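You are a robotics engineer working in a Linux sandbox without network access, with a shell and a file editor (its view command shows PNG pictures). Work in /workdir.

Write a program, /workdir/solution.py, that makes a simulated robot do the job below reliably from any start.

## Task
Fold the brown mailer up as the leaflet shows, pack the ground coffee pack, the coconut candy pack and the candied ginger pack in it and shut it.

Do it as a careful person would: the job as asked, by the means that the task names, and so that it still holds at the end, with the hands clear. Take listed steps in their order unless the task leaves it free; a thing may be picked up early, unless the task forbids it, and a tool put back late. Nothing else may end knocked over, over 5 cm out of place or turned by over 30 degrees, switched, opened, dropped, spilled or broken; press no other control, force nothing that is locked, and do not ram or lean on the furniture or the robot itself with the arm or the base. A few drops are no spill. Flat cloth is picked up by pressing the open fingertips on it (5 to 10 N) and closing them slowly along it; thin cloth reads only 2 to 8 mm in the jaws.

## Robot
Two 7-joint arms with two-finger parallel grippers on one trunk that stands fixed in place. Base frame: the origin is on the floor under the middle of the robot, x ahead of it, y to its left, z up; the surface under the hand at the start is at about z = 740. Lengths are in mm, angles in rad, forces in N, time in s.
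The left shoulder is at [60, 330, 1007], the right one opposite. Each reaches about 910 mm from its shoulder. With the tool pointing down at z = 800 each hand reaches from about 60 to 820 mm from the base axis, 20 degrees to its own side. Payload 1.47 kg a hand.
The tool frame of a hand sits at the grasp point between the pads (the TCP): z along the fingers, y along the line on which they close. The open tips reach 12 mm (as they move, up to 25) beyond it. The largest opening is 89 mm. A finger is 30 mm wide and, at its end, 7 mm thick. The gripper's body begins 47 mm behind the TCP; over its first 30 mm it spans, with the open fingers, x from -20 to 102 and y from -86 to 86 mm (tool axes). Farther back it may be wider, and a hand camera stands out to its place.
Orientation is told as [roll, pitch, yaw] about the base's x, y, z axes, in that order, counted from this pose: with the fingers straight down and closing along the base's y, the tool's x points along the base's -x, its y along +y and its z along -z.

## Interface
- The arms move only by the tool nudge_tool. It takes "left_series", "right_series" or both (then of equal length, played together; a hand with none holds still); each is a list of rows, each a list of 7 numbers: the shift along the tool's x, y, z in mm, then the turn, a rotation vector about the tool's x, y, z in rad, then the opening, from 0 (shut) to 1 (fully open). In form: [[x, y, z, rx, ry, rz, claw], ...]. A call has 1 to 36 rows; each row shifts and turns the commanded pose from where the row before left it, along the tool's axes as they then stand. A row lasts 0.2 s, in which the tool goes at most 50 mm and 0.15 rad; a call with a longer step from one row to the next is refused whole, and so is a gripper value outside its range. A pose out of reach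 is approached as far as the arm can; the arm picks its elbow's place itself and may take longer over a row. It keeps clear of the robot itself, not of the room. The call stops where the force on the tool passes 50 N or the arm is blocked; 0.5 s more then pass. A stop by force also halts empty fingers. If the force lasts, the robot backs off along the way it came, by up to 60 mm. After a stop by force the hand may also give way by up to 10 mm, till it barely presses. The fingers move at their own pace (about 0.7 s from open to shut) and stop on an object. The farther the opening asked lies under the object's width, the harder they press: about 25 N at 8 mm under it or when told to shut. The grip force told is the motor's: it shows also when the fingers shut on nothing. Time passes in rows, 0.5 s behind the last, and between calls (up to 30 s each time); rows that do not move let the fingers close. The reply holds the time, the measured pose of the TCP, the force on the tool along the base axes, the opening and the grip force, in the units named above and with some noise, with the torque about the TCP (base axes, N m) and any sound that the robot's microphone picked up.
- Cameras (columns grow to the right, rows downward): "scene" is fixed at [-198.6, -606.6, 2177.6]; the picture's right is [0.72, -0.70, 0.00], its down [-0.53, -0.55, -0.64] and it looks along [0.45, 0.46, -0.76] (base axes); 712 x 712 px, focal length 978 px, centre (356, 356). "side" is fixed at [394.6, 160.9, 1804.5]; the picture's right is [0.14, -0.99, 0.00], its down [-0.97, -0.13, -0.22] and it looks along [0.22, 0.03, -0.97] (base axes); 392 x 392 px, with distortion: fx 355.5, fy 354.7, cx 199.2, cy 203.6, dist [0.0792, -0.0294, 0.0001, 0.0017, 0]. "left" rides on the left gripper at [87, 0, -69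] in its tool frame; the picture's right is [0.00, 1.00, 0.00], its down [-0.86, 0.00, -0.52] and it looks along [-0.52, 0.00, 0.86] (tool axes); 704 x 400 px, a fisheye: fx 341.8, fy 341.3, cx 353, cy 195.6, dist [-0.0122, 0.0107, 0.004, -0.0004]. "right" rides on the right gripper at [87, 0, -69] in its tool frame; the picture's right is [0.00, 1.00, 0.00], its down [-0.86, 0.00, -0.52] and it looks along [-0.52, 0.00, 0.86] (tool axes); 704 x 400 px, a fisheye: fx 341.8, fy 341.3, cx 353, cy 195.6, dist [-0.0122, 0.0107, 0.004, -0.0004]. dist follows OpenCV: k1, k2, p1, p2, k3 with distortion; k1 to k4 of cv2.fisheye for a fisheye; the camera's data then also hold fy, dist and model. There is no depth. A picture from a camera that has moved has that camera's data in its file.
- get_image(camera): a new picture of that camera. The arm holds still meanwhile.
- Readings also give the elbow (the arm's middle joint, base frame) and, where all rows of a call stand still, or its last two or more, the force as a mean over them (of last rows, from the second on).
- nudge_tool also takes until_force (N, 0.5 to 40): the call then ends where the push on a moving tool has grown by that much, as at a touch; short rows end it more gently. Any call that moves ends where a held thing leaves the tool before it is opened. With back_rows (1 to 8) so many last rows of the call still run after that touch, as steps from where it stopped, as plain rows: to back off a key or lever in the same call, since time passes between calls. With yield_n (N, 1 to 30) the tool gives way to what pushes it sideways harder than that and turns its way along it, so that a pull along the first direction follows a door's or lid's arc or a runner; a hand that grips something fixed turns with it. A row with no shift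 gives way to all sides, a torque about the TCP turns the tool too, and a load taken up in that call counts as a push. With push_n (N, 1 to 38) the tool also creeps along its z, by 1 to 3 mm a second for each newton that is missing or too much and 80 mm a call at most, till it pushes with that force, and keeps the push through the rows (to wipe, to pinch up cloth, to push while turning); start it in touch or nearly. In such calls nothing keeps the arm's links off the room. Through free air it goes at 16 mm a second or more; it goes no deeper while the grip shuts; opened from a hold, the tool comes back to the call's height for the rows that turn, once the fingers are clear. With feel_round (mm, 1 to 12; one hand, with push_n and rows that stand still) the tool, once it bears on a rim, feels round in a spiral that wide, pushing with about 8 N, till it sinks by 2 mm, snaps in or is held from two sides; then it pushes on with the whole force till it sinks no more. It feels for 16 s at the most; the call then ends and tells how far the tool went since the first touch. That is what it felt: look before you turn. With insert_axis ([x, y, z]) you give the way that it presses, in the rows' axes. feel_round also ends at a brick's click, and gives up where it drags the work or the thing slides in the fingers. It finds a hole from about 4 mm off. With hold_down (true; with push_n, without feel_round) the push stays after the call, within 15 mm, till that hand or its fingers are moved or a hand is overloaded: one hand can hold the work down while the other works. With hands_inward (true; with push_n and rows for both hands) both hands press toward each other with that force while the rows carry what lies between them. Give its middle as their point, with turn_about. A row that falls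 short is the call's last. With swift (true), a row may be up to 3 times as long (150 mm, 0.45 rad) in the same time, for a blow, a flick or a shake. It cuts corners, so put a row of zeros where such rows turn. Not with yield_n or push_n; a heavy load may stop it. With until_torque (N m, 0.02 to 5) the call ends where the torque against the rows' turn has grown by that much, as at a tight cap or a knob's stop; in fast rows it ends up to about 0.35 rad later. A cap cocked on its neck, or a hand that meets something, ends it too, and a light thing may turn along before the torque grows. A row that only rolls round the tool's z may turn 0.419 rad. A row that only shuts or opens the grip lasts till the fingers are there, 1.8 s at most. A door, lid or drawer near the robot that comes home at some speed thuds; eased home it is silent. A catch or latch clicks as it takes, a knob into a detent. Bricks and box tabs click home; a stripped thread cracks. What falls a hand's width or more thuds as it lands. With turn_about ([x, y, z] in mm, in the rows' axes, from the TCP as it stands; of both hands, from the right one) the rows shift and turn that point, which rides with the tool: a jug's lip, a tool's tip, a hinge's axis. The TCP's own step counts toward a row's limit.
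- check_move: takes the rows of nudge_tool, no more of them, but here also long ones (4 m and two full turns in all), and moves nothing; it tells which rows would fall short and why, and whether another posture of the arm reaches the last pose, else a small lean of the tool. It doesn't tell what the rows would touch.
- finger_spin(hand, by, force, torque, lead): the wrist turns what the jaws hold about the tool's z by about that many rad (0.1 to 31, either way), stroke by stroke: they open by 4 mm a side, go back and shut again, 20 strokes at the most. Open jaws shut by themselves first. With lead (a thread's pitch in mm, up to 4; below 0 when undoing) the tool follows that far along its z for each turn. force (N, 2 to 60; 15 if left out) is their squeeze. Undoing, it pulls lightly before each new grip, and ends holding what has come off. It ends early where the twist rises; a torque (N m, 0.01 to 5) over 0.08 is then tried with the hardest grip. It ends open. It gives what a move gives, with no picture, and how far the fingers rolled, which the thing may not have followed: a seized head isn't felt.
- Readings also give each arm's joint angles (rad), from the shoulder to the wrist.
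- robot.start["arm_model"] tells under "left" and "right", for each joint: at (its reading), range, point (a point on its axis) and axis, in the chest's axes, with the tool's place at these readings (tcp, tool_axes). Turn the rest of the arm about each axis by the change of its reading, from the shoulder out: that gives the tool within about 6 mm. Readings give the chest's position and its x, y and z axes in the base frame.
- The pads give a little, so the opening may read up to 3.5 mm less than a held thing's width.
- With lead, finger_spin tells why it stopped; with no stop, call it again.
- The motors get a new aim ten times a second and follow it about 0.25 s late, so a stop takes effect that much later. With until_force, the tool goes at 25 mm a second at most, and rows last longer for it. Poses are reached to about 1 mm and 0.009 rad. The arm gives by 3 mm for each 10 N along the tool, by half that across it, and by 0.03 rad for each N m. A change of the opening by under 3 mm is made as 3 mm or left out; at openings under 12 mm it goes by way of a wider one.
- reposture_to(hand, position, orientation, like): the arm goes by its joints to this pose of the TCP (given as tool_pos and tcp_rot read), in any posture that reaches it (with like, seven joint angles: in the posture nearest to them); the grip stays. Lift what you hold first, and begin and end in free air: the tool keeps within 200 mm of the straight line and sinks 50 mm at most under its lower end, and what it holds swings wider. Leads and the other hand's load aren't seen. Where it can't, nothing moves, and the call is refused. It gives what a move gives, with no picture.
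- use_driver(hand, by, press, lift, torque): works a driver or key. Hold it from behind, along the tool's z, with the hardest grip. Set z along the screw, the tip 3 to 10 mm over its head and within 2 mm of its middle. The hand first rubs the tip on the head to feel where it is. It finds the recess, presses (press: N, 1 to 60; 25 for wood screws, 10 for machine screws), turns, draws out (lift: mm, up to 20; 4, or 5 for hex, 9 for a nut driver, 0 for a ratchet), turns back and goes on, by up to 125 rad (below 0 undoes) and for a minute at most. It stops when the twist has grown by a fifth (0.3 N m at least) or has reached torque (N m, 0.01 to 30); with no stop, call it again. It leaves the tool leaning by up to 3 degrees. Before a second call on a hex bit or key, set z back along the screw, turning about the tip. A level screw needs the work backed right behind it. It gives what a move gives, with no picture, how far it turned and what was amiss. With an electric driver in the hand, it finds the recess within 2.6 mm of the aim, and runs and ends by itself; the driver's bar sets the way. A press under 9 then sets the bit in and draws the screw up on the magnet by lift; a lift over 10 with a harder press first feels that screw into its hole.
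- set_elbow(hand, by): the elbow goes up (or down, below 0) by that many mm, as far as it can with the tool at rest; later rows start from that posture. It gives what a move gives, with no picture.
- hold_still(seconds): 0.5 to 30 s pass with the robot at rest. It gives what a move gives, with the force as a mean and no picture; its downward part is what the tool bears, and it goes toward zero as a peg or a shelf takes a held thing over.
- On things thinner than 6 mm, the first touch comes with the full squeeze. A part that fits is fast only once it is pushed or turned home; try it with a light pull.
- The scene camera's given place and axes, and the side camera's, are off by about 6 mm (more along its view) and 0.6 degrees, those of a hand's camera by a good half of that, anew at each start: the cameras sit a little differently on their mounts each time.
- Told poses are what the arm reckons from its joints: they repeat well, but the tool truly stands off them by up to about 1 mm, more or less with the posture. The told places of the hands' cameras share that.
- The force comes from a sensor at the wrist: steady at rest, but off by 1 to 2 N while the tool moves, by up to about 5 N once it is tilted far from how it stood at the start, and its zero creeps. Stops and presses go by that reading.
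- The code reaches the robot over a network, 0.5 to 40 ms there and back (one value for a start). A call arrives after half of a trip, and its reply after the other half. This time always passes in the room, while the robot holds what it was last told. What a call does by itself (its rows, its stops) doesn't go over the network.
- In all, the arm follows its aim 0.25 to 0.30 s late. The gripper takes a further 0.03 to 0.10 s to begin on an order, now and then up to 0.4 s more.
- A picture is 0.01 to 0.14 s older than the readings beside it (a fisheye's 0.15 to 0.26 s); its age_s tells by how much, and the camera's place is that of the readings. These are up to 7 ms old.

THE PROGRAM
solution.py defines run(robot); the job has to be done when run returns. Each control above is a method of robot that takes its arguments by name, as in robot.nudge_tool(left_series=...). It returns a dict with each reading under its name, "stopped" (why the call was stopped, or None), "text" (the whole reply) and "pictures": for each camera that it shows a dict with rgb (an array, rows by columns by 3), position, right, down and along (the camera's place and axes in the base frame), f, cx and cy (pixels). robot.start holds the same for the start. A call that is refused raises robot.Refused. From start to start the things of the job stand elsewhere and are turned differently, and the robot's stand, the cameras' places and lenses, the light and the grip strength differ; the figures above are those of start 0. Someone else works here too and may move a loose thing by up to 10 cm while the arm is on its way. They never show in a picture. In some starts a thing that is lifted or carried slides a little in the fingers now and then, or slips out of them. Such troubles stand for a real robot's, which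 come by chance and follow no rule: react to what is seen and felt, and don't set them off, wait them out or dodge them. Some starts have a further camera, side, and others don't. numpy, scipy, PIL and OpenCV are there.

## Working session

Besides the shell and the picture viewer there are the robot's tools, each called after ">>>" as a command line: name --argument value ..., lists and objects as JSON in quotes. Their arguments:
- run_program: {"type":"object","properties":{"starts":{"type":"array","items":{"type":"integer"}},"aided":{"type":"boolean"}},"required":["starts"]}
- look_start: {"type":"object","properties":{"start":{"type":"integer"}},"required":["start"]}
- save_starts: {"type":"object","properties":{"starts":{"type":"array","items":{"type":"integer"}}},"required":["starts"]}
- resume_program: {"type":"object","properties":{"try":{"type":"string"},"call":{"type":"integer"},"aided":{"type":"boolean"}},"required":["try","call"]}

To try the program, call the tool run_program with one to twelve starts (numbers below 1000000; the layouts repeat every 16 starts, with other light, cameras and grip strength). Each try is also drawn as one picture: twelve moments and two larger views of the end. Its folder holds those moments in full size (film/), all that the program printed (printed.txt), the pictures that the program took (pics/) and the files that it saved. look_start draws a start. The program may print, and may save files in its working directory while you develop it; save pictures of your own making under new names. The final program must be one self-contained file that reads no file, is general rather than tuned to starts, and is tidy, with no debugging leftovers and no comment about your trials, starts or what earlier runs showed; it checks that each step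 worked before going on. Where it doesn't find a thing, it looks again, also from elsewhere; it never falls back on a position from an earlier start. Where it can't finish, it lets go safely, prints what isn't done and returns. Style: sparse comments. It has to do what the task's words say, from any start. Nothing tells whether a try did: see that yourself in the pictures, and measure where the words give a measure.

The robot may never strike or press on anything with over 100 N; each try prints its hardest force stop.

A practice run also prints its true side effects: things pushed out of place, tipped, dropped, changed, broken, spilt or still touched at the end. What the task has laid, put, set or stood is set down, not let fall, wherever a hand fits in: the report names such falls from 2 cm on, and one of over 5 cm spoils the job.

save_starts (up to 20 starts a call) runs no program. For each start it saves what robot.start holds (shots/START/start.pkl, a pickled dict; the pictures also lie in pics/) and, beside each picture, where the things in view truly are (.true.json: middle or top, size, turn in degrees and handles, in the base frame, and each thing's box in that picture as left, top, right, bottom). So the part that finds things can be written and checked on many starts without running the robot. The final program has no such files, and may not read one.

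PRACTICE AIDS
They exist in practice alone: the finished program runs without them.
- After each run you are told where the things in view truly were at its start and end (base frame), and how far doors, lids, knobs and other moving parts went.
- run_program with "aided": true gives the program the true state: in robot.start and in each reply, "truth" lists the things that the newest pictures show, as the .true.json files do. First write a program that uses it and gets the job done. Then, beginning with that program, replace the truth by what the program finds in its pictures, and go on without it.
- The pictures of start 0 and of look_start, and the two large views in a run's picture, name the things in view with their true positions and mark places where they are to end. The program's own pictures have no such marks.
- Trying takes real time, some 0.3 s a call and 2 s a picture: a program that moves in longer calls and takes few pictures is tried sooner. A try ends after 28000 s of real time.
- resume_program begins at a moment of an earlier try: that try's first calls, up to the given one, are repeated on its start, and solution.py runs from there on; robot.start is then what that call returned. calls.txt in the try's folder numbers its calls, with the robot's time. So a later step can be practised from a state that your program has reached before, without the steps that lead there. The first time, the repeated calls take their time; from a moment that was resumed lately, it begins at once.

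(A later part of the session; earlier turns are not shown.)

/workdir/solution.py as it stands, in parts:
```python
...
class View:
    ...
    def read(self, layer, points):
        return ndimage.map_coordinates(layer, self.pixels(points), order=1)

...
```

```bash
cd /workdir && sed -n 900,1310p solution.py
```

```text
            pack = self.packs[name] = pack.moved(0, 0, 180 * (abs(wrap(pack.yaw - guess.yaw)) > 90))
            if pack.off(guess) > 25:
                continue
            pose = along_with(pose, guess, pack)
            a.go(hand, backed(pose, 35))
            if not a.go(hand, pose, step=10, until_force=6):
                a.jaws(hand, width - 3)
                if a.grips(hand) and a.gap(hand) < width + 2:
                    return hand, pack
            a.jaws(hand, pose[2])
            a.go(hand, backed(pose, 110))
        raise Trouble(f'the {name} could not be gripped')

    def set_down(self, hand, pose):
        """Sets a pack on the table and leaves it. Returns whether it was still in the jaws."""
        a = self.arms
        a.go(hand, raised(pose, 27), raised(pose, 12), step=25)
        a.go(hand, raised(pose, -2), step=2, until_force=3)
        held = a.grips(hand)
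        a.release(hand, min(a.gap(hand) + 20, JAWS), 110)
        return held

    def park(self, name):
        """Sets a pack aside if it lies in the way or is hard to reach."""
        a, pack = self.arms, self.packs[name]
        middle = self.box.at(55 * Y)[1]
        if min(abs(pack.origin[1] - middle), abs(pack.origin[1])) > 300 and any(pack_grips(pack)):
            return
        hand, pack = self.take(name, leans=(12, 25, 35, -25, -35, -50), widths=(44, 70))
        y = np.clip(310 - SIDE[hand] * middle, 420, 460)
        spots = [vec(self.edge + x, -SIDE[hand] * (y + out), TABLE) for out, x in itertools.product((0, 100), (70, 170))]
        others = [self.packs[other].origin for other in PACKS if other != name]
        spot = max(spots, key=lambda spot: min(99, *(np.linalg.norm(spot - other) for other in others)))
        grip = a.aim[hand]
        a.go(hand, raised(grip, 27), step=25)
        held = self.set_down(hand, shifted(grip, spot - pack.origin))
        self.packs[name] = pack.moved(*(spot - pack.origin)[:2], 0)
        if not held:
            self.find(name)
            raise Trouble(f'the {name} slipped')

    def pack(self, name, u):
        a = self.arms
        hand, _ = self.take(name)
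        grip = a.aim[hand]

        def holding(*point):
            return *self.box.tips(vec(*point), leaning(0, 12), 44)[:2], None

        beside = holding(SIDE[hand] * 240, -10, 40)
        try:
            a.go(hand, raised(grip, 27), beside, step=30)
            self.look([OTHER[hand]])
            if not a.grips(hand):
                a.go(hand, raised(beside, 150))
                self.find(name)
                raise Trouble(f'the {name} slipped')
            end, over = holding(u, 3, 13), holding(0.85 * u, 3, 13)
            a.go(hand, raised(beside, 45), backed(over, 72), backed(over, 62), step=25)
            if not a.go(hand, backed(over, 12), raised(end, 10), step=10, until_force=6):
                a.go(hand, raised(end, -3), step=2, until_force=3)
            if a.pose(hand)[0][2] > end[0][2] + 12:
                raise Trouble(f'the {name} did not go in')
        except Trouble:
            if a.grips(hand):
                a.go(hand, backed(a.aim[hand], beside[0][2] + 45 - a.aim[hand][0][2]), raised(beside, 45), step=25)
                self.set_down(hand, grip)
            raise
        held = a.grips(hand)
        a.jaws(hand, 48)
        a.go(hand, raised(end, 18), backed(over, 40), backed(over, 110), step=20)
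        self.look()
        self.packs[name] = Thing(name, *self.box.at(vec(u, 3, 0))[:2], self.box.yaw)
        if not held and coloured(self.packs[name], self.seen) < 0.6:
            self.find(name)
            raise Trouble(f'the {name} slipped')

    # Holding and moving the mailer

    def slide_to_edge(self):
        """Drags the blank till its front wall overhangs the table's edge, as far as the robot's stand leaves room."""
        a, front = self.arms, max(self.edge - 45, 209)
        for _ in range(12):
            box = self.look()
            turn, shift = wrap(-90 - box.yaw), vec(front + 160, 0, TABLE) - box.at(55 * Y)
            if abs(turn) < 4 and abs(box.at(vec(35, -105, 0))[0] - front) < 6 and abs(shift[1]) < 45:
                return
            shift[1] -= np.clip(shift[1], -25, 25)
            ways, goal = stroke(box, shift, turn, self.edge)
            a.move({hand: [raised(way[0], 140), raised(way[0], 30)] for hand, way in ways.items()})
            for hand, way in ways.items():
                a.press(hand, way[0], 10)
            a.move({hand: [shifted(pose, a.aim[hand][0] - way[0][0]) for pose in way[1:]] for hand, way in ways.items()}, step=12)
            self.box = goal.folded(self.box.angles)
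            for hand in SIDE:
                a.lift(hand, 140)
        raise Trouble('the blank could not be brought to the edge')

    def hold_down(self, u, v, R=leaning(-20, 0, -X), gap=0, push=25):
        """The left hand presses a flat panel on the table."""
        pose = self.box.tips(vec(u, v, 3 + 15 * abs(R[2, 0]) + (gap / 2 + 6) * abs(R[2, 1])), R, gap)
        self.arms.go('left', raised(pose, 110), raised(pose, 30))
        self.arms.press('left', pose, push)
        return self.confirm()

    def pinch(self, hand, point, R, gap, push, most, above=110):
        """Grips a wall from above and holds the mailer down by it."""
        a, pose = self.arms, (*self.box.tips(point, R, 6)[:2], gap)
        a.go(hand, backed(pose, above), backed(pose, min(above, 42)))
        a.feel(hand, pose)
        a.jaws(hand, 0)
        if a.gap(hand) < 1.5:
            raise Trouble('the jaws missed the wall')
        a.bear(hand, push, most)

    def hold_side(self, hand):
        self.pinch(hand, vec(SIDE[hand] * 99.5, -15, 34), leaning(0, 20), 28, 5, 4)
        return self.confirm()

    def hold_ears(self, hand):
        """Grips two ears by their tips and drags them down, which stands the long walls upright, a degree to the mm.
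        A first go brings both walls to the same lean."""
        a, tips = self.arms, vec(SIDE[hand] * 100, 3.5, 25)
        self.pinch(hand, tips + 2 * Z, leaning(0, 10), 40, 30, 14)
        a.release(hand, 30, 15)
        self.pinch(hand, tips, leaning(0, 10), 30, 30, 7, 5)
        a.go(hand, (*a.pose(hand), None), step=3)
        self.box = self.box.folded({name: 90 for name in MAILER if 'front' in name or 'back' in name})
        self.confirm()

    def place(self, holder):
        """The mailer where the free hand works on it best: the left elbow has to keep off the shelf on the wall."""
        return Thing('mailer', np.clip(self.edge + 110, 495, 630), -50 * (holder == 'right'), -90, self.box.angles)

    def centre(self, holder):
        """Slides the mailer to its place with the hand that holds it."""
        place = self.place(holder)
        if self.box.off(place) > 20:
            self.arms.go(holder, along_with(self.arms.aim[holder], self.box, place), step=10, turn=0.05)
            self.box = place
            self.confirm(12)
        return self.box

    def hold_rim(self):
        """Presses on the left wall's top, just clear of the wing. A nudge first brings the wall to a known place."""
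        a, box, R = self.arms, self.box, leaning(-65, 0, Y)
        aside = box.tips(vec(-125, 8, 42), R)
        a.go('left', shifted(aside, 130 * Z - 70 * box.axes[:, 0]), raised(aside, 30))
        a.feel('left', aside, box.tips(vec(-110, 8, 42), R))
        a.go('left', box.tips(vec(-101.5, 8, 42), R), step=2, wait=0.2)
        pushed = (a.pose('left')[0] - box.tips(vec(-106.5, 8, 42), R)[0]) @ box.axes[:, 0]
        box = self.box = box.moved(*pushed * box.axes[:2, 0], 0)
        a.go('left', *(box.tips(vec(*point), R) for point in ((-115, 8, 42), (-115, -10, 72), (-95.5, -10, 72))), step=12)
        a.press('left', box.tips(vec(-95.5, -10, 61), R), 20)
        return self.confirm()

    # Folding. The card springs back, so each crease is bent well past its angle and held there a while.

    def reach_under_front(self):
        """Lowers the right hand's fingers past the front wall's edge, and returns that pose."""
        room = np.clip(self.box.at(vec(35, -105, 0))[0] - 199, 4, 20)
        pose = flank(self.box, vec(35, -105 - room, 0))
        self.arms.go('right', raised(backed(pose, 40), 90), backed(pose, 40))
        self.arms.feel('right', pose)
        return pose

    def bend_back(self, first, most, seconds):
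        a, box = self.arms, self.box
        aside, clear = 55 * box.axes[:, 0], box.tips(vec(240, 20, 140), leaning(35, 0, Y))
        a.go('right', clear, shifted(round_back(box, first), aside + 60 * Z), shifted(round_back(box, first), aside))
        a.go('right', *(round_back(box, t) for t in sweep(first, most, 4.5)), step=12, wait=seconds)
        a.go('right', *(round_back(box, t) for t in sweep(most, 0.45 * most, 4.5)),
             shifted(round_back(box, 0.45 * most), aside), step=14)
        a.go('right', clear)

    def start_back(self):
        """Lifts the base about the back crease, so that the back wall will stand off the table, and bends that on."""
        a = self.arms
        self.slide_to_edge()
        if self.box.angles['back'] < 20:
            box = self.hold_down(-15, 78)
            way_in = self.reach_under_front()
            a.go('right', *(under_front(box, t) for t in sweep(0, 65, 5)), step=10, wait=2)
            a.go('right', *(under_front(box, t) for t in sweep(60, 0, 5)), way_in, backed(way_in, 40), step=15)
            a.go('right', raised(backed(way_in, 40), 110), home('right'))
            a.lift('left', 70)
            self.box = box.folded({'back': 30})
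        self.hold_down(-15, -25, leaning(-10, 25, -X))
        self.bend_back(15, 110, 2)
        a.lift('left', 70)
        self.expect({'back': 55}, 15)

    def fold_front(self):
        a = self.arms
        self.slide_to_edge()
        box = self.hold_down(-15, 10)
        self.reach_under_front()
        a.go('right', *(round_front(box, t) for t in sweep(0, 146, 10)), step=6, wait=7)
        a.go('right', *(round_front(box, t) for t in sweep(130, 60, 10)), step=8)
        a.go('right', raised(a.aim['right'], 80), home('right'))
        a.lift('left', 90)
        self.expect({'front': 82}, 15)

    def fold_back(self):
        self.hold_down(-185, 0, gap=76, push=30)
        self.bend_back(45, 146, 7)
        self.arms.lift('left', 120)
        self.expect({'back': 80}, 12)

    def fold_ears(self, hand):
        a, s, holder = self.arms, SIDE[hand], OTHER[hand]
        a.go(holder, self.box.tips(vec(-s * 140, -55, 150), leaning(camera=-s * X), 34))
        self.pinch(holder, vec(-s * 65, -53, 20), leaning(camera=-s * X), 34, 4, 2)
        self.confirm()
        box = self.centre(holder)
        aside = shifted(round_back_ear(box, s, -18), 50 * s * box.axes[:, 0])
        a.posture(hand, ELBOW_OUT)
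        a.go(hand, raised(aside, 100), aside)
        a.go(hand, *(round_back_ear(box, s, t) for t in sweep(-15, 160, 10)), step=8, wait=2)
        a.go(hand, *(round_back_ear(box, s, t) for t in sweep(160, 60, 10)), box.tips(vec(s * 150, 0, 80), leaning(s * 20)), step=12)
        a.go(hand, raised(round_front_ear(box, s, -25), 66), round_front_ear(box, s, -25))
        a.go(hand, *(round_front_ear(box, s, t) for t in sweep(-25, 160, 10)), step=8, wait=2)
        a.go(hand, *(round_front_ear(box, s, t) for t in sweep(160, 60, 10)), box.tips(vec(s * 160, -30, 90), leaning()), step=12)
        a.release(holder, by=130)
        self.expect({hand + ' front ear': 88, hand + ' back ear': 86, 'back': 74}, 20)

    def fold_side(self, hand):
        """Raises the outer wall over the ears, rolls the inner one down behind them and presses its tab home."""
        a, holder, stages = self.arms, OTHER[hand], side_stages(hand)
        if self.box.angles[hand + ' outer']:
            self.box = self.box.folded(stages[agreement(self.box, stages, self.seen).argmax()])
        if self.box.angles[holder + ' outer']:
            self.hold_side(holder)
        else:
            self.hold_ears(holder)
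        box = self.centre(holder)
        a.posture(hand, ELBOW_OUT)
        clicks, caught = a.clicks, box.angles[hand + ' outer'] == 90
        if not caught:
            self.box = box.folded(stages[3])
            if box.angles[hand + ' top']:
                self.catch_side(hand)
            else:
                self.curl_side(hand)
            self.wring_side(hand)
        top = box.tips(vec(SIDE[hand] * 98.5, 0, 60), leaning(0, 12))
        a.go(hand, raised(top, 60 if caught else 15), wait=0.4)
        a.press(hand, top, 22)
        for push in (30, 38):
            if a.clicks == clicks:
                a.bear(hand, push, 8)
        a.lift(hand, 30)
        if a.clicks == clicks and not caught:
            raise Trouble('the tab did not click')
        self.box = box.folded(stages[-1])
        a.release(holder)
        self.expect({hand + ' outer': 90}, 15)

    def curl_side(self, hand):
        """Raises the outer wall from below and tips the inner one over it, ending with the jaws astride both."""
        a, s, box = self.arms, SIDE[hand], self.box
        level, below = a.aim[OTHER[hand]], raising_side(box, s, 18)
        aside = shifted(below, 30 * s * box.axes[:, 0])
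        a.go(hand, raised(aside, 100), raised(aside, 25))
        a.feel(hand, aside)
        # The holder tips the mailer up to let the finger under.
        a.go(OTHER[hand], swung(level, box.at(-103 * s * X), box.axes[:, 1], -9 * s), turn=0.02, wait=0.4)
        a.go(hand, below, step=8)
        a.go(OTHER[hand], level, turn=0.02)
        a.go(hand, *(raising_side(box, s, t) for t in sweep(18, 90, 6)), step=10)
        a.go(hand, *(tipping_side(box, s, t, 18) for t in sweep(0, 105, 5)), step=8, wait=3)
        a.go(hand, tipping_side(box, s, 90, 18), tipping_side(box, s, 88, 30),
             *(rolling_side(box, s, 90, gap) for gap in sweep(0, 70, 10)), step=4)
        a.feel(hand, *(rolling_side(box, s, t) for t in sweep(90, 105, 2.5)))

    def catch_side(self, hand):
        """Gets the jaws astride a side that has been curled and has sprung back."""
        a, way = self.arms, [catching_side(self.box, SIDE[hand], part) for part in sweep(0, 1, 0.04)]
        a.go(hand, backed(way[0], 140), backed(way[0], 80))
        a.feel(hand, way[0])
        a.go(hand, *way, step=5, turn=0.05)

    def wring_side(self, hand):
        """Rolls the inner wall down between the jaws and works its tab into the slot."""
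        a, s, box = self.arms, SIDE[hand], self.box
        a.feel(hand, *(rolling_side(box, s, t) for t in sweep(105, 140, 2.5)))
        a.go(hand, pinching_side(box, s, 36, 26), pinching_side(box, s, 33, 17), step=3, wait=0.4)
        a.go(hand, *(pinching_side(box, s, gap, 18) for gap in (28, 22, 18)), step=8, wait=0.4)
        a.go(hand, wringing_side(box, s, 5, 22), step=3, wait=0.8)
        a.go(hand, wringing_side(box, s, 14, 16), step=2, turn=0.03)
        a.bear(hand, 25, 7)
        a.release(hand, 34)

    def straighten(self):
        if self.box.off(self.place('left')) > 30:
            self.hold_side('left')
            self.centre('left')
            self.arms.release('left')

    def fold_wing(self, hand):
        a, s = self.arms, SIDE[hand]
        box = self.hold_side(OTHER[hand])
        aside = shifted(round_wing(box, s, -20), 40 * s * box.axes[:, 0])
        a.posture(hand, ELBOW_OUT)
        a.go(hand, raised(aside, 40), aside)
        for first in (-20, 60):
            a.go(hand, *(round_wing(box, s, t) for t in sweep(first, 170, 10)), step=8, wait=2)
            a.go(hand, *(round_wing(box, s, t) for t in sweep(170, 60, 10)), step=8)
        a.go(hand, box.tips(vec(s * 160, -20, 150), leaning(s * 20, 10)), step=12)
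        a.release(OTHER[hand], 28)
        self.expect({hand + ' wing': 94}, 7)

    def crease_tuck(self):
        a = self.arms
        box = self.hold_side('left')
        a.posture('right', ELBOW_OUT)
        a.go('right', shifted(on_tuck(box, 0, 0, 40, 90), 100 * box.axes[:, 0]), on_tuck(box, 0, 0, 40, 80))
        a.feel('right', on_tuck(box, 0, 0, 40))
        a.jaws('right', 0)
        a.go('right', *(on_tuck(box, -t / 5.1, t, 0) for t in sweep(0, 112, 7)), step=10, wait=7)
        a.go('right', *(on_tuck(box, t / 2 - 22, 112 - t, 0) for t in sweep(0, 45, 5)), step=10)
        a.jaws('right', 30)
        a.go('right', on_tuck(box, 0, 67, 30, 75), step=15)
        a.go('right', box.tips(vec(140, -50, 230), leaning(20, camera=-X)))
        a.release('left', 28)
        self.expect({'tuck': 64}, 20)

    def tuck_in(self):
        """Tips the lid and squeezes the tuck flap under it, till it hangs behind the front wall."""
        a = self.arms
        box = self.hold_rim()
        first = box.angles['lid'] - 12
        a.posture('right', ELBOW_OUT)
        a.go('right', box.tips(vec(170, -40, 240), leaning(camera=X), 75), raised(behind_lid(box, first), 70))
        zero = a.force('right')

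        def work(*poses, **how):
            if a.force('left')[2] < 8:
                raise Trouble('the holding hand has slipped')
            a.go('right', *poses, **how)
            if np.linalg.norm(a.force('right') - zero) > 12:
                raise Trouble('the lid jams')

        work(behind_lid(box, first), step=20)
        work(*(behind_lid(box, t) for t in sweep(first, 52, 5)), step=8)
        work(astride(box, 52, 60, 82), step=4, wait=0.6)
        for state in ((52, 80, 74), (52, 95, 66), (52, 105, 60), (53, 114, 56), (61, 114, 54), (68, 110, 53)):
            work(astride(box, *state), step=3, turn=0.04, wait=0.2)
        a.go('right', pushing_lid(box, 71, 12), step=3, turn=0.04)
        a.lift('left', 10)
        a.go('left', backed(a.aim['left'], 60))
        a.go('right', *(pushing_lid(box, z, lean) for z, lean in ((62, 7), (55, 0), (52, 0))), step=3, turn=0.04, wait=0.4)
        if a.grips('right') or np.linalg.norm(a.force('right') - zero) > 20:
            raise Trouble('the lid jams')
        a.go('right', raised(a.aim['right'], 15), step=3)
        a.go('right', box.tips(vec(60, -20, 150), leaning(camera=X), 49))

    def shut(self):
        a = self.arms
        if self.box.angles['lid'] < 65:
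            self.straighten()
            self.tuck_in()
            self.expect({'lid': 90, 'tuck': 90}, 20)
        top = self.box.tips(vec(0, -25, 56), leaning(camera=X))
        a.go('right', raised(top, 130), raised(top, 40))
        a.press('right', top, 10)
        short = a.pose('right')[0][2] - top[0][2]
        a.lift('right', 130)
        if short > 3:
            raise Trouble('the lid does not go home')
        self.expect({'lid': 90}, 10)

    def steps(self):
        return [
            ('find the things', self.survey),
            *((f'set the {name} aside', self.park, name) for name in PACKS),
            ('bring the blank to the edge', self.slide_to_edge),
            ('set up the cameras', self.calibrate),
            ('crease the back wall', self.start_back),
            ('fold the front wall', self.fold_front),
            ('fold the back wall', self.fold_back),
            *((f'fold the {hand} ears', self.fold_ears, hand) for hand in SIDE),
            *((f'fold the {hand} side', self.fold_side, hand) for hand in SIDE),
            ('set the mailer straight', self.straighten),
            *((f'put the {name} in', self.pack, name, u) for name, u in zip(PACKS, (-57, 57, 0))),
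            *((f'fold the {hand} wing', self.fold_wing, hand) for hand in SIDE),
            ('crease the tuck flap', self.crease_tuck),
            ('shut the lid', self.shut),
        ]

    def manage(self, name, step, *details):
        for attempt in range(5):
            try:
                if attempt and self.edge:
                    self.look()
                step(*details)
                return True
            except Trouble as trouble:
                print(f'Trying to {name}: {trouble}')
                self.arms.back_off()
        return False


def run(robot):
    job = Job(robot)
    left = job.steps()
    while left and job.manage(*left[0]):
        left.pop(0)
    print('Not done: ' + ', '.join(step[0] for step in left) if left else 'The mailer is packed and shut.')
```

```bash
cd /workdir && python - <<'E'
import ast,re
src=open('solution.py').read()
t=ast.parse(src)
names=[n.name for n in ast.walk(t) if isinstance(n,(ast.FunctionDef,ast.ClassDef))]
for n in set(names):
    if len(re.findall(r'\b'+n+r'\b',src))<2: print('unused',n)
for n in t.body:
    if isinstance(n,ast.Assign):
        for x in ast.walk(n.targets[0]):
            if isinstance(x,ast.Name) and len(re.findall(r'\b'+x.id+r'\b',src))<2: print('unused',x.id)
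print('checked')
E
diff final_v2.py solution.py | head -150
```

```text
unused run
checked
325,329c325,328
< def bend(thing, name, views):
<     """The angle, from a panel's own down to flat, at which the mailer covers most card and least ground."""
<     angles = np.linspace(thing.angles[name], 0, 16)
<     rays = thing.at(55 * Y) + np.mgrid[-300:301:5, -350:351:5, :1].reshape(3, -1).T
<     scores = 0.7 * angles
---
> def agreement(box, folds, views):
>     """How much card, less the ground, the mailer covers in the pictures with each of these folds."""
>     rays = box.at(55 * Y) + np.mgrid[-300:301:5, -350:351:5, :1].reshape(3, -1).T
>     scores = np.zeros(len(folds))
332,333c331,338
<         scores += [shown @ thing.folded({name: angle}).covers(view.eye, rays) for angle in angles]
<     return angles[scores.argmax()]
---
>         scores += [shown @ box.folded(fold).covers(view.eye, rays) for fold in folds]
>     return scores
> 
> 
> def bend(box, name, views):
>     """The angle at which a panel is seen, from the one it should have down to flat."""
>     angles = np.linspace(box.angles[name], 0, 16)
>     return angles[np.argmax(0.7 * angles + agreement(box, [{name: angle} for angle in angles], views))]
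711,713c716,728
< def rolling_side(box, s, angle, gap):
<     corner = on_inner_wall(angle, 36)[0] + vec(-6, 2)
<     return inner_finger(box, s, corner, -3, leaning(s * np.interp(angle, (95, 115), (-6, 0)), 12), gap)
---
> def rolling_side(box, s, angle, gap=JAWS):
>     """The inner finger rolls the inner wall down. The outer one sinks well outside the outer wall and closes in."""
>     r, widest, side = between(angle, (90, 95, 105, 115, 130, 140), (30, 30, 33, 36, 36, 36), (70, 70, 46, 46, 42, 38),
>                               (-6, 10, 6, 0, 0, 0))
>     corner = on_inner_wall(angle, r)[0] + vec(-6, 2)
>     return inner_finger(box, s, corner, -3, leaning(s * side, 12), min(gap, widest))
> 
> 
> def catching_side(box, s, part):
>     """The open jaws lean outward: the outer fingertip stands the outer wall up, then the inner one comes down."""
>     u, z, side, gap = between(part, (0, 0.1, 0.2, 0.3, 0.65, 0.85, 1), (146, 135, 120, 106, 106, 107, 109),
>                               (16, 30, 43, 47, 47, 46, 44), (45, 45, 48, 50, 50, 25, 6), (88, 88, 88, 88, 50, 44, 46))
>     return inner_finger(box, s, vec(u, z) + (gap + 6) * vec(-cos(side), sin(side)), -3, leaning(s * side, 12), gap)
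716,717c731,732
< def pinching_side(box, s, gap, z, outer_pad=104.5):
<     return box.tips(vec(s * (outer_pad - gap / 2), -3, z), leaning(0, 12), gap)
---
> def pinching_side(box, s, gap, z):
>     return box.tips(vec(s * (104.5 - gap / 2), -3, z), leaning(0, 12), gap)
759a775,780
> def side_stages(hand):
>     """How a side wall stands when it is let go on its way from flat to locked."""
>     stages = (0, 0, 0), (45, 0, 0), (30, 50, 15), (50, 52, 20), (52, 53, 60), (90, 90, 90)
>     return [{hand + ' outer': outer, hand + ' top': top, hand + ' inner': inner} for outer, top, inner in stages]
> 
> 
1105c1126
<     def roll_side(self, hand):
---
>     def fold_side(self, hand):
1107c1128,1130
<         a, s, holder = self.arms, SIDE[hand], OTHER[hand]
---
>         a, holder, stages = self.arms, OTHER[hand], side_stages(hand)
>         if self.box.angles[hand + ' outer']:
>             self.box = self.box.folded(stages[agreement(self.box, stages, self.seen).argmax()])
1114,1129c1137,1146
<         if box.angles[hand + ' outer']:
<             around = pinching_side(box, s, 64, 42, 142)
<             a.go(hand, raised(around, 110), raised(around, 40))
<             a.feel(hand, around)
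<             a.go(hand, pinching_side(box, s, 64, 47), pinching_side(box, s, 40, 47), step=4, wait=0.4)
<         else:
<             self.curl_side(hand)
<         clicks = a.clicks
<         a.go(hand, pinching_side(box, s, 36, 26), pinching_side(box, s, 33, 17), step=3, wait=0.4)
<         a.go(hand, *(pinching_side(box, s, gap, 18) for gap in (28, 22, 18)), step=8, wait=0.4)
<         a.go(hand, wringing_side(box, s, 5, 22), step=3, wait=0.8)
<         a.go(hand, wringing_side(box, s, 14, 16), step=2, turn=0.03)
<         a.bear(hand, 25, 7)
<         a.release(hand, 34)
<         top = box.tips(vec(s * 98.5, 0, 60), leaning(0, 12))
<         a.go(hand, raised(top, 15), wait=0.4)
---
>         clicks, caught = a.clicks, box.angles[hand + ' outer'] == 90
>         if not caught:
>             self.box = box.folded(stages[3])
>             if box.angles[hand + ' top']:
>                 self.catch_side(hand)
>             else:
>                 self.curl_side(hand)
>             self.wring_side(hand)
>         top = box.tips(vec(SIDE[hand] * 98.5, 0, 60), leaning(0, 12))
>         a.go(hand, raised(top, 60 if caught else 15), wait=0.4)
1135c1152
<         if a.clicks == clicks:
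---
>         if a.clicks == clicks and not caught:
1137c1154
<         self.box = box.folded({hand + ' outer': 90, hand + ' top': 90, hand + ' inner': 90})
---
>         self.box = box.folded(stages[-1])
1154,1157c1171,1191
<         a.go(hand, tipping_side(box, s, 90, 18), tipping_side(box, s, 88, 36),
<              *(rolling_side(box, s, 90, gap) for gap in sweep(0, 60, 10)), step=4)
<         a.go(hand, *(rolling_side(box, s, t, np.interp(t, (115, 130, 140), (60, 46, 38))) for t in sweep(95, 140, 5)), step=8)
<         self.box = box.folded({hand + ' outer': 52, hand + ' top': 53, hand + ' inner': 62})
---
>         a.go(hand, tipping_side(box, s, 90, 18), tipping_side(box, s, 88, 30),
>              *(rolling_side(box, s, 90, gap) for gap in sweep(0, 70, 10)), step=4)
>         a.feel(hand, *(rolling_side(box, s, t) for t in sweep(90, 105, 2.5)))
> 
>     def catch_side(self, hand):
>         """Gets the jaws astride a side that has been curled and has sprung back."""
>         a, way = self.arms, [catching_side(self.box, SIDE[hand], part) for part in sweep(0, 1, 0.04)]
>         a.go(hand, backed(way[0], 140), backed(way[0], 80))
>         a.feel(hand, way[0])
>         a.go(hand, *way, step=5, turn=0.05)
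> 
>     def wring_side(self, hand):
>         """Rolls the inner wall down between the jaws and works its tab into the slot."""
>         a, s, box = self.arms, SIDE[hand], self.box
>         a.feel(hand, *(rolling_side(box, s, t) for t in sweep(105, 140, 2.5)))
>         a.go(hand, pinching_side(box, s, 36, 26), pinching_side(box, s, 33, 17), step=3, wait=0.4)
>         a.go(hand, *(pinching_side(box, s, gap, 18) for gap in (28, 22, 18)), step=8, wait=0.4)
>         a.go(hand, wringing_side(box, s, 5, 22), step=3, wait=0.8)
>         a.go(hand, wringing_side(box, s, 14, 16), step=2, turn=0.03)
>         a.bear(hand, 25, 7)
>         a.release(hand, 34)
1248c1282
<             *((f'fold the {hand} side', self.roll_side, hand) for hand in SIDE),
---
>             *((f'fold the {hand} side', self.fold_side, hand) for hand in SIDE),
```

>>> run_program --starts '[3008,3010,3012,3013,3014,3015,3016,3017,3018,3020,3022,3023]' --aided false

```text
start 3008: the program ran to its end; ended at 1111 s after 621 calls; force stops 0; side effects: none; picture: runs/075_start3008/film.png
truly, at the start (base frame, mm): brown mailer middle [550.0, 61.0, 741.0], turned -67.0 degrees; ground coffee pack middle [597.0, 452.0, 751.0], turned 20.0 degrees; brown mailer inside top [553.0, 63.0, 743.0], turned -67.0 degrees; coconut candy pack middle [620.0, -225.0, 751.0], turned -167.0 degrees; candied ginger pack middle [812.0, -37.0, 751.0], turned 159.0 degrees; brown mailer left inner wall middle [476.0, 235.0, 741.0], turned to 0.0 degrees (shut 90.0, open 0.0); brown mailer left wall top middle [487.0, 208.0, 741.0], turned to -0.0 degrees (shut 90.0, open 0.0); brown mailer left back ear middle [572.0, 203.0, 741.0], turned to 0.0 degrees (shut 90.0, open 0.0); brown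 mailer left outer wall middle [499.0, 181.0, 741.0], turned to -0.0 degrees (shut 90.0, open 0.0); brown mailer left lid wing middle [649.0, 224.0, 741.0], turned to 0.0 degrees (shut 90.0, open 0.0); brown mailer left front ear middle [431.0, 143.0, 741.0], turned to -0.0 degrees (shut 90.0, open 0.0); brown mailer right front ear middle [527.0, -81.0, 741.0], turned to -0.0 degrees (shut 90.0, open 0.0); brown mailer right outer wall middle [601.0, -59.0, 741.0], turned to -0.0 degrees (shut 90.0, open 0.0); brown mailer front wall middle [478.0, 31.0, 741.0], turned to 0.0 degrees (shut 90.0, open 0.0); brown mailer right wall top middle [612.0, -86.0, 741.0], turned to 0.0 degrees (shut 90.0, open 0.0); brown mailer right inner wall middle [624.0, -113.0, 741.0], turned to 0.0 degrees (shut 90.0, open 0.0)
truly, at the end (base frame, mm): brown mailer middle [533.0, -5.0, 741.0], turned -91.0 degrees; ground coffee pack middle [536.0, 52.0, 754.0], turned -91.0 degrees; brown mailer inside top [537.0, -5.0, 743.0], turned -91.0 degrees; coconut candy pack middle [540.0, -60.0, 754.0], turned -91.0 degrees; candied ginger pack middle [536.0, -3.0, 754.0], turned 89.0 degrees; brown mailer right wall top middle [532.0, -105.0, 794.0], turned to 93.2 degrees (shut 90.0, open 0.0); brown mailer left wall top middle [534.0, 96.0, 794.0], turned to 91.4 degrees (shut 90.0, open 0.0); brown mailer right front ear middle [502.0, -104.0, 767.0], turned to 89.4 degrees (shut 90.0, open 0.0); brown mailer left front ear middle [504.0, 96.0, 767.0], turned to 89.4 degrees (shut 90.0, open 0.0); brown mailer right outer wall middle [532.0, -108.0, 768.0], turned to 89.5 degrees (shut 90.0, open 0.0); brown mailer right lid wing middle [532.0, -95.0, 773.0], turned to 95.7 degrees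 (shut 90.0, open 0.0); brown mailer left lid wing middle [534.0, 87.0, 773.0], turned to 91.7 degrees (shut 90.0, open 0.0); brown mailer right inner wall middle [532.0, -101.0, 768.0], turned to 86.0 degrees (shut 90.0, open 0.0); brown mailer left outer wall middle [534.0, 99.0, 768.0], turned to 89.5 degrees (shut 90.0, open 0.0); brown mailer left inner wall middle [534.0, 92.0, 769.0], turned to 87.8 degrees (shut 90.0, open 0.0); brown mailer right back ear middle [560.0, -105.0, 766.0], turned to 89.4 degrees (shut 90.0, open 0.0)
truly, parts that move: brown mailer left inner wall turns from 90 (shut) to 0 (open) degrees: 0 at the start, 0 to 110.7 on the way, 87.8 at the end; brown mailer left wall top turns from 90 (shut) to 0 (open) degrees: -0 at the start, -0.2 to 98 on the way, 91.4 at the end; brown mailer left back ear turns from 90 (shut) to 0 (open) degrees: 0 at the start, -6.7 to 149.2 on the way, 89.4 at the end; brown mailer left outer wall turns from 90 (shut) to 0 (open) degrees: -0 at the start, -0.1 to 90.5 on the way, 89.5 at the end; brown mailer left lid wing turns from 90 (shut) to 0 (open) degrees: 0 at the start, 0 to 162.8 on the way, 91.7 at the end; brown mailer left front ear turns from 90 (shut) to 0 (open) degrees: -0 at the start, -7.1 to 162.6 on the way, 89.4 at the end; brown mailer right front ear turns from 90 (shut) to 0 (open) degrees: -0 at the start, -7.1 to 160.4 on the way, 89.4 at the end; brown mailer right outer wall turns from 90 (shut) to 0 (open) degrees: -0 at the start, -0 to 90.5 on the way, 89.5 at the end
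The mailer is packed and shut.

start 3010: the program ran to its end; ended at 1216 s after 689 calls; force stops 0; side effects: none; picture: runs/075_start3010/film.png
truly, at the start (base frame, mm): brown mailer middle [614.0, 119.0, 741.0], turned -80.0 degrees; ground coffee pack middle [720.0, 360.0, 751.0], turned 70.0 degrees; brown mailer inside top [618.0, 120.0, 743.0], turned -80.0 degrees; coconut candy pack middle [668.0, -252.0, 751.0], turned 176.0 degrees; candied ginger pack middle [650.0, -348.0, 751.0], turned -26.0 degrees; brown mailer left front ear middle [517.0, 226.0, 741.0], turned to -0.0 degrees (shut 90.0, open 0.0); brown mailer front wall middle [538.0, 105.0, 741.0], turned to 0.0 degrees (shut 90.0, open 0.0); brown mailer left outer wall middle [591.0, 247.0, 741.0], turned to -0.0 degrees (shut 90.0, open 0.0); brown mailer left wall top middle [586.0, 276.0, 741.0], turned to -0.0 degrees (shut 90.0, open 0.0); brown mailer left inner wall middle [581.0, 305.0, 741.0], turned to 0.0 degrees (shut 90.0, open 0.0); brown mailer right front ear middle [561.0, -15.0, 741.0], turned to -0.0 degrees (shut 90.0, open 0.0); brown mailer left back ear middle [668.0, 253.0, 741.0], turned to 0.0 degrees (shut 90.0, open 0.0); brown mailer back wall middle [691.0, 133.0, 741.0], turned to -0.0 degrees (shut 90.0, open 0.0); brown mailer right outer wall middle [638.0, -9.0, 741.0], turned to -0.0 degrees (shut 90.0, open 0.0); brown mailer right inner wall middle [648.0, -67.0, 741.0], turned to 0.0 degrees (shut 90.0, open 0.0); brown mailer right wall top middle [643.0, -39.0, 741.0], turned to 0.0 degrees (shut 90.0, open 0.0)
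truly, at the end (base frame, mm): brown mailer middle [532.0, 1.0, 741.0], turned -92.0 degrees; ground coffee pack middle [540.0, 59.0, 754.0], turned -92.0 degrees; coconut candy pack middle [533.0, -54.0, 754.0], turned -92.0 degrees; candied ginger pack middle [533.0, 1.0, 754.0], turned 87.0 degrees; brown mailer right wall top middle [528.0, -99.0, 794.0], turned to 92.4 degrees (shut 90.0, open 0.0); brown mailer left wall top middle [536.0, 102.0, 794.0], turned to 93.9 degrees (shut 90.0, open 0.0); brown mailer right front ear middle [498.0, -97.0, 767.0], turned to 89.4 degrees (shut 90.0, open 0.0); brown mailer left front ear middle [506.0, 103.0, 767.0], turned to 89.4 degrees (shut 90.0, open 0.0); brown mailer right outer wall middle [528.0, -102.0, 768.0], turned to 89.5 degrees (shut 90.0, open 0.0); brown mailer right lid wing middle [529.0, -88.0, 773.0], turned to 96.8 degrees (shut 90.0, open 0.0); brown mailer right inner wall middle [528.0, -95.0, 769.0], turned to 86.8 degrees (shut 90.0, open 0.0); brown mailer left lid wing middle [536.0, 91.0, 773.0], turned to 98.1 degrees (shut 90.0, open 0.0); brown mailer left outer wall middle [536.0, 105.0, 768.0], turned to 89.5 degrees (shut 90.0, open 0.0); brown mailer left inner wall middle [535.0, 98.0, 768.0], turned to 85.3 degrees (shut 90.0, open 0.0); brown mailer right back ear middle [556.0, -100.0, 766.0], turned to 89.4 degrees (shut 90.0, open 0.0); brown mailer left back ear middle [564.0, 100.0, 766.0], turned to 89.4 degrees (shut 90.0, open 0.0)
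truly, parts that move: brown mailer left front ear turns from 90 (shut) to 0 (open) degrees: -0 at the start, -10.6 to 161 on the way, 89.4 at the end; brown mailer front wall turns from 90 (shut) to 0 (open) degrees: 0 at the start, 0 to 139.8 on the way, 89.2 at the end; brown mailer left outer wall turns from 90 (shut) to 0 (open) degrees: -0 at the start, -0.2 to 90.5 on the way, 89.5 at the end; brown mailer left wall top turns from 90 (shut) to 0 (open) degrees: -0 at the start, -0.2 to 98.5 on the way, 93.9 at the end; brown mailer left inner wall turns from 90 (shut) to 0 (open) degrees: 0 at the start, 0 to 110.6 on the way, 85.3 at the end; brown mailer right front ear turns from 90 (shut) to 0 (open) degrees: -0 at the start, -10.6 to 157.4 on the way, 89.4 at the end; brown mailer left back ear turns from 90 (shut) to 0 (open) degrees: 0 at the start, -5.5 to 151.3 on the way, 89.4 at the end; brown mailer back wall turns from 90 (shut) to 0 (open) degrees: -0 at the start, -0 to 138.3 on the way, 91.3 at the end
Trying to fold the left wing: the left wing stands at 80 degrees only
The mailer is packed and shut.

start 3012: the program ran to its end; ended at 1234 s after 695 calls; force stops 0; side effects: none; picture: runs/075_start3012/film.png
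truly, at the start (base frame, mm): brown mailer middle [544.0, 13.0, 741.0], turned -63.0 degrees; ground coffee pack middle [581.0, 308.0, 751.0], turned 102.0 degrees; brown mailer inside top [548.0, 14.0, 743.0], turned -63.0 degrees; coconut candy pack middle [591.0, -294.0, 751.0], turned -63.0 degrees; candied ginger pack middle [718.0, -229.0, 751.0], turned -77.0 degrees; brown mailer left inner wall middle [460.0, 182.0, 741.0], turned to 0.0 degrees (shut 90.0, open 0.0); brown mailer left wall top middle [473.0, 156.0, 741.0], turned to 0.0 degrees (shut 90.0, open 0.0); brown mailer left outer wall middle [486.0, 129.0, 741.0], turned to -0.0 degrees (shut 90.0, open 0.0); brown mailer left front ear middle [421.0, 88.0, 741.0], turned to -0.0 degrees (shut 90.0, open 0.0); brown mailer right inner wall middle [629.0, -156.0, 741.0], turned to 0.0 degrees (shut 90.0, open 0.0); brown mailer right wall top middle [616.0, -130.0, 741.0], turned to 0.0 degrees (shut 90.0, open 0.0); brown mailer right front ear middle [530.0, -131.0, 741.0], turned to -0.0 degrees (shut 90.0, open 0.0); brown mailer left back ear middle [558.0, 156.0, 741.0], turned to 0.0 degrees (shut 90.0, open 0.0); brown mailer right outer wall middle [602.0, -104.0, 741.0], turned to -0.0 degrees (shut 90.0, open 0.0); brown mailer front wall middle [475.0, -22.0, 741.0], turned to 0.0 degrees (shut 90.0, open 0.0); brown mailer left lid wing middle [633.0, 181.0, 741.0], turned to 0.0 degrees (shut 90.0, open 0.0)
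truly, at the end (base frame, mm): brown mailer middle [532.0, -3.0, 741.0], turned -90.0 degrees; ground coffee pack middle [536.0, 54.0, 754.0], turned -90.0 degrees; brown mailer inside top [536.0, -3.0, 743.0], turned -90.0 degrees; coconut candy pack middle [536.0, -59.0, 754.0], turned 90.0 degrees; candied ginger pack middle [536.0, -4.0, 754.0], turned 90.0 degrees; brown mailer right wall top middle [531.0, -103.0, 794.0], turned to 93.3 degrees (shut 90.0, open 0.0); brown mailer left wall top middle [532.0, 97.0, 794.0], turned to 94.6 degrees (shut 90.0, open 0.0); brown mailer right front ear middle [502.0, -103.0, 767.0], turned to 89.4 degrees (shut 90.0, open 0.0); brown mailer left front ear middle [503.0, 97.0, 767.0], turned to 89.4 degrees (shut 90.0, open 0.0); brown mailer right outer wall middle [531.0, -106.0, 768.0], turned to 89.5 degrees (shut 90.0, open 0.0); brown mailer right lid wing middle [532.0, -93.0, 773.0], turned to 96.4 degrees (shut 90.0, open 0.0); brown mailer right inner wall middle [531.0, -99.0, 768.0], turned to 85.9 degrees (shut 90.0, open 0.0); brown mailer left outer wall middle [532.0, 101.0, 768.0], turned to 89.5 degrees (shut 90.0, open 0.0); brown mailer left lid wing middle [533.0, 87.0, 773.0], turned to 96.7 degrees (shut 90.0, open 0.0); brown mailer left inner wall middle [532.0, 93.0, 768.0], turned to 84.6 degrees (shut 90.0, open 0.0); brown mailer right back ear middle [560.0, -103.0, 766.0], turned to 89.4 degrees (shut 90.0, open 0.0)
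truly, parts that move: brown mailer left inner wall turns from 90 (shut) to 0 (open) degrees: 0 at the start, 0 to 109.8 on the way, 84.6 at the end; brown mailer left wall top turns from 90 (shut) to 0 (open) degrees: 0 at the start, -0.2 to 98.8 on the way, 94.6 at the end; brown mailer left outer wall turns from 90 (shut) to 0 (open) degrees: -0 at the start, -0 to 90.5 on the way, 89.5 at the end; brown mailer left front ear turns from 90 (shut) to 0 (open) degrees: -0 at the start, -8.1 to 155.8 on the way, 89.4 at the end; brown mailer right inner wall turns from 90 (shut) to 0 (open) degrees: 0 at the start, 0 to 111.2 on the way, 85.9 at the end; brown mailer right wall top turns from 90 (shut) to 0 (open) degrees: 0 at the start, 0 to 98.6 on the way, 93.3 at the end; brown mailer right front ear turns from 90 (shut) to 0 (open) degrees: -0 at the start, -8.1 to 159.8 on the way, 89.4 at the end; brown mailer left back ear turns from 90 (shut) to 0 (open) degrees: 0 at the start, -7.8 to 155.7 on the way, 89.4 at the end
Trying to put the coconut pack in: the coconut pack slipped
Trying to put the ginger pack in: the ginger pack slipped
The mailer is packed and shut.

start 3013: the program ran to its end; ended at 1194 s after 657 calls; force stops 0; side effects: none; picture: runs/075_start3013/film.png
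truly, at the start (base frame, mm): brown mailer middle [612.0, 123.0, 741.0], turned 13.0 degrees; ground coffee pack middle [626.0, 475.0, 751.0], turned -90.0 degrees; brown mailer inside top [611.0, 127.0, 743.0], turned 13.0 degrees; coconut candy pack middle [710.0, -220.0, 751.0], turned 70.0 degrees; candied ginger pack middle [638.0, -69.0, 751.0], turned -73.0 degrees; brown mailer left lid wing middle [469.0, 249.0, 741.0], turned to 0.0 degrees (shut 90.0, open 0.0); brown mailer left back ear middle [476.0, 170.0, 741.0], turned to 0.0 degrees (shut 90.0, open 0.0); brown mailer left inner wall middle [428.0, 81.0, 741.0], turned to -0.0 degrees (shut 90.0, open 0.0); brown mailer left wall top middle [456.0, 87.0, 741.0], turned to -0.0 degrees (shut 90.0, open 0.0); brown mailer left outer wall middle [486.0, 94.0, 741.0], turned to -0.0 degrees (shut 90.0, open 0.0); brown mailer lid middle [577.0, 274.0, 741.0], turned to -0.0 degrees (shut 90.0, open 0.0); brown mailer tuck flap middle [561.0, 345.0, 741.0], turned to -0.0 degrees (shut 90.0, open 0.0); brown mailer back wall middle [594.0, 200.0, 741.0], turned to -0.0 degrees (shut 90.0, open 0.0); brown mailer left front ear middle [510.0, 21.0, 741.0], turned to -0.0 degrees (shut 90.0, open 0.0); brown mailer right lid wing middle [685.0, 300.0, 741.0], turned to 0.0 degrees (shut 90.0, open 0.0); brown mailer front wall middle [630.0, 48.0, 741.0], turned to 0.0 degrees (shut 90.0, open 0.0)
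truly, at the end (base frame, mm): brown mailer middle [530.0, -6.0, 741.0], turned -91.0 degrees; ground coffee pack middle [537.0, 51.0, 754.0], turned 89.0 degrees; brown mailer inside top [534.0, -6.0, 743.0], turned -91.0 degrees; coconut candy pack middle [533.0, -61.0, 754.0], turned -92.0 degrees; candied ginger pack middle [534.0, -6.0, 754.0], turned 90.0 degrees; brown mailer right wall top middle [528.0, -106.0, 794.0], turned to 93.4 degrees (shut 90.0, open 0.0); brown mailer left wall top middle [531.0, 94.0, 794.0], turned to 93.7 degrees (shut 90.0, open 0.0); brown mailer right front ear middle [498.0, -105.0, 767.0], turned to 89.4 degrees (shut 90.0, open 0.0); brown mailer left front ear middle [502.0, 95.0, 767.0], turned to 89.4 degrees (shut 90.0, open 0.0); brown mailer right outer wall middle [528.0, -109.0, 768.0], turned to 89.5 degrees (shut 90.0, open 0.0); brown mailer right lid wing middle [529.0, -96.0, 773.0], turned to 95.1 degrees (shut 90.0, open 0.0); brown mailer right inner wall middle [528.0, -102.0, 768.0], turned to 85.8 degrees (shut 90.0, open 0.0); brown mailer left outer wall middle [531.0, 98.0, 768.0], turned to 89.5 degrees (shut 90.0, open 0.0); brown mailer left lid wing middle [532.0, 84.0, 773.0], turned to 96.5 degrees (shut 90.0, open 0.0); brown mailer left inner wall middle [531.0, 91.0, 768.0], turned to 85.5 degrees (shut 90.0, open 0.0); brown mailer right back ear middle [556.0, -106.0, 766.0], turned to 89.4 degrees (shut 90.0, open 0.0)
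truly, parts that move: brown mailer left lid wing turns from 90 (shut) to 0 (open) degrees: 0 at the start, 0 to 165.9 on the way, 96.5 at the end; brown mailer left back ear turns from 90 (shut) to 0 (open) degrees: 0 at the start, -6.9 to 153.7 on the way, 89.4 at the end; brown mailer left inner wall turns from 90 (shut) to 0 (open) degrees: -0 at the start, -0 to 110.6 on the way, 85.5 at the end; brown mailer left wall top turns from 90 (shut) to 0 (open) degrees: -0 at the start, -0.2 to 98.4 on the way, 93.7 at the end; brown mailer left outer wall turns from 90 (shut) to 0 (open) degrees: -0 at the start, -0 to 90.5 on the way, 89.5 at the end; brown mailer lid turns from 90 (shut) to 0 (open) degrees: -0 at the start, -12.2 to 91.4 on the way, 91.4 at the end; brown mailer tuck flap turns from 90 (shut) to 0 (open) degrees: -0 at the start, -0 to 114.8 on the way, 88.1 at the end; brown mailer back wall turns from 90 (shut) to 0 (open) degrees: -0 at the start, -0 to 139.4 on the way, 91.2 at the end
The mailer is packed and shut.

start 3014: the program ran to its end; ended at 1226 s after 686 calls; force stops 0; side effects: none; picture: runs/075_start3014/film.png
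truly, at the start (base frame, mm): brown mailer middle [685.0, -60.0, 741.0], turned 104.0 degrees; ground coffee pack middle [687.0, 341.0, 751.0], turned 26.0 degrees; brown mailer inside top [682.0, -61.0, 743.0], turned 104.0 degrees; coconut candy pack middle [880.0, -351.0, 751.0], turned -165.0 degrees; candied ginger pack middle [668.0, -361.0, 751.0], turned -4.0 degrees; brown mailer right lid wing middle [508.0, 10.0, 741.0], turned to 0.0 degrees (shut 90.0, open 0.0); brown mailer right back ear middle [582.0, 40.0, 741.0], turned to 0.0 degrees (shut 90.0, open 0.0); brown mailer right inner wall middle [640.0, 123.0, 741.0], turned to 0.0 degrees (shut 90.0, open 0.0); brown mailer right wall top middle [647.0, 95.0, 741.0], turned to 0.0 degrees (shut 90.0, open 0.0); brown mailer right outer wall middle [654.0, 66.0, 741.0], turned to -0.0 degrees (shut 90.0, open 0.0); brown mailer lid middle [535.0, -98.0, 741.0], turned to -0.0 degrees (shut 90.0, open 0.0); brown mailer tuck flap middle [465.0, -115.0, 741.0], turned to -0.0 degrees (shut 90.0, open 0.0); brown mailer back wall middle [610.0, -79.0, 741.0], turned to -0.0 degrees (shut 90.0, open 0.0); brown mailer right front ear middle [730.0, 77.0, 741.0], turned to -0.0 degrees (shut 90.0, open 0.0)
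truly, at the end (base frame, mm): brown mailer middle [622.0, -6.0, 741.0], turned -91.0 degrees; ground coffee pack middle [627.0, 51.0, 754.0], turned -91.0 degrees; brown mailer inside top [626.0, -6.0, 743.0], turned -91.0 degrees; coconut candy pack middle [627.0, -61.0, 754.0], turned -90.0 degrees; candied ginger pack middle [629.0, -5.0, 754.0], turned 89.0 degrees; brown mailer right wall top middle [620.0, -106.0, 794.0], turned to 93.3 degrees (shut 90.0, open 0.0); brown mailer left wall top middle [623.0, 95.0, 794.0], turned to 91.7 degrees (shut 90.0, open 0.0); brown mailer right front ear middle [591.0, -105.0, 767.0], turned to 89.4 degrees (shut 90.0, open 0.0); brown mailer left front ear middle [594.0, 95.0, 767.0], turned to 89.4 degrees (shut 90.0, open 0.0); brown mailer right lid wing middle [621.0, -96.0, 773.0], turned to 94.6 degrees (shut 90.0, open 0.0); brown mailer right outer wall middle [620.0, -109.0, 768.0], turned to 89.5 degrees (shut 90.0, open 0.0); brown mailer left lid wing middle [624.0, 85.0, 773.0], turned to 95.4 degrees (shut 90.0, open 0.0); brown mailer left outer wall middle [623.0, 98.0, 768.0], turned to 89.5 degrees (shut 90.0, open 0.0); brown mailer right inner wall middle [620.0, -102.0, 768.0], turned to 85.9 degrees (shut 90.0, open 0.0); brown mailer left inner wall middle [623.0, 91.0, 769.0], turned to 87.5 degrees (shut 90.0, open 0.0); brown mailer right back ear middle [649.0, -106.0, 766.0], turned to 89.4 degrees (shut 90.0, open 0.0)
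truly, parts that move: brown mailer right lid wing turns from 90 (shut) to 0 (open) degrees: 0 at the start, 0 to 162.1 on the way, 94.6 at the end; brown mailer right back ear turns from 90 (shut) to 0 (open) degrees: 0 at the start, -1 to 152.1 on the way, 89.4 at the end; brown mailer right inner wall turns from 90 (shut) to 0 (open) degrees: 0 at the start, 0 to 110.7 on the way, 85.9 at the end; brown mailer right wall top turns from 90 (shut) to 0 (open) degrees: 0 at the start, 0 to 98.5 on the way, 93.3 at the end; brown mailer right outer wall turns from 90 (shut) to 0 (open) degrees: -0 at the start, -0 to 90.5 on the way, 89.5 at the end; brown mailer lid turns from 90 (shut) to 0 (open) degrees: -0 at the start, -11.4 to 91.4 on the way, 91.4 at the end; brown mailer tuck flap turns from 90 (shut) to 0 (open) degrees: -0 at the start, -0 to 114.3 on the way, 88.1 at the end; brown mailer back wall turns from 90 (shut) to 0 (open) degrees: -0 at the start, -0 to 140.9 on the way, 91.3 at the end
The mailer is packed and shut.

start 3015: the program ran to its end; ended at 1104 s after 608 calls; force stops 0; side effects: none; picture: runs/075_start3015/film.png
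truly, at the start (base frame, mm): brown mailer middle [572.0, 72.0, 741.0], turned -87.0 degrees; ground coffee pack middle [580.0, 370.0, 751.0], turned 35.0 degrees; brown mailer inside top [576.0, 72.0, 743.0], turned -87.0 degrees; coconut candy pack middle [694.0, -144.0, 751.0], turned -159.0 degrees; candied ginger pack middle [524.0, -211.0, 751.0], turned 161.0 degrees; brown mailer left front ear middle [490.0, 191.0, 741.0], turned to -0.0 degrees (shut 90.0, open 0.0); brown mailer right front ear middle [501.0, -53.0, 741.0], turned to -0.0 degrees (shut 90.0, open 0.0); brown mailer left outer wall middle [567.0, 202.0, 741.0], turned to -0.0 degrees (shut 90.0, open 0.0); brown mailer left wall top middle [565.0, 232.0, 741.0], turned to -0.0 degrees (shut 90.0, open 0.0); brown mailer right inner wall middle [581.0, -117.0, 741.0], turned to 0.0 degrees (shut 90.0, open 0.0); brown mailer left inner wall middle [564.0, 261.0, 741.0], turned to 0.0 degrees (shut 90.0, open 0.0); brown mailer right wall top middle [579.0, -88.0, 741.0], turned to 0.0 degrees (shut 90.0, open 0.0); brown mailer front wall middle [495.0, 69.0, 741.0], turned to 0.0 degrees (shut 90.0, open 0.0); brown mailer right outer wall middle [578.0, -58.0, 741.0], turned to -0.0 degrees (shut 90.0, open 0.0); brown mailer left back ear middle [644.0, 198.0, 741.0], turned to 0.0 degrees (shut 90.0, open 0.0); brown mailer back wall middle [650.0, 76.0, 741.0], turned to -0.0 degrees (shut 90.0, open 0.0)
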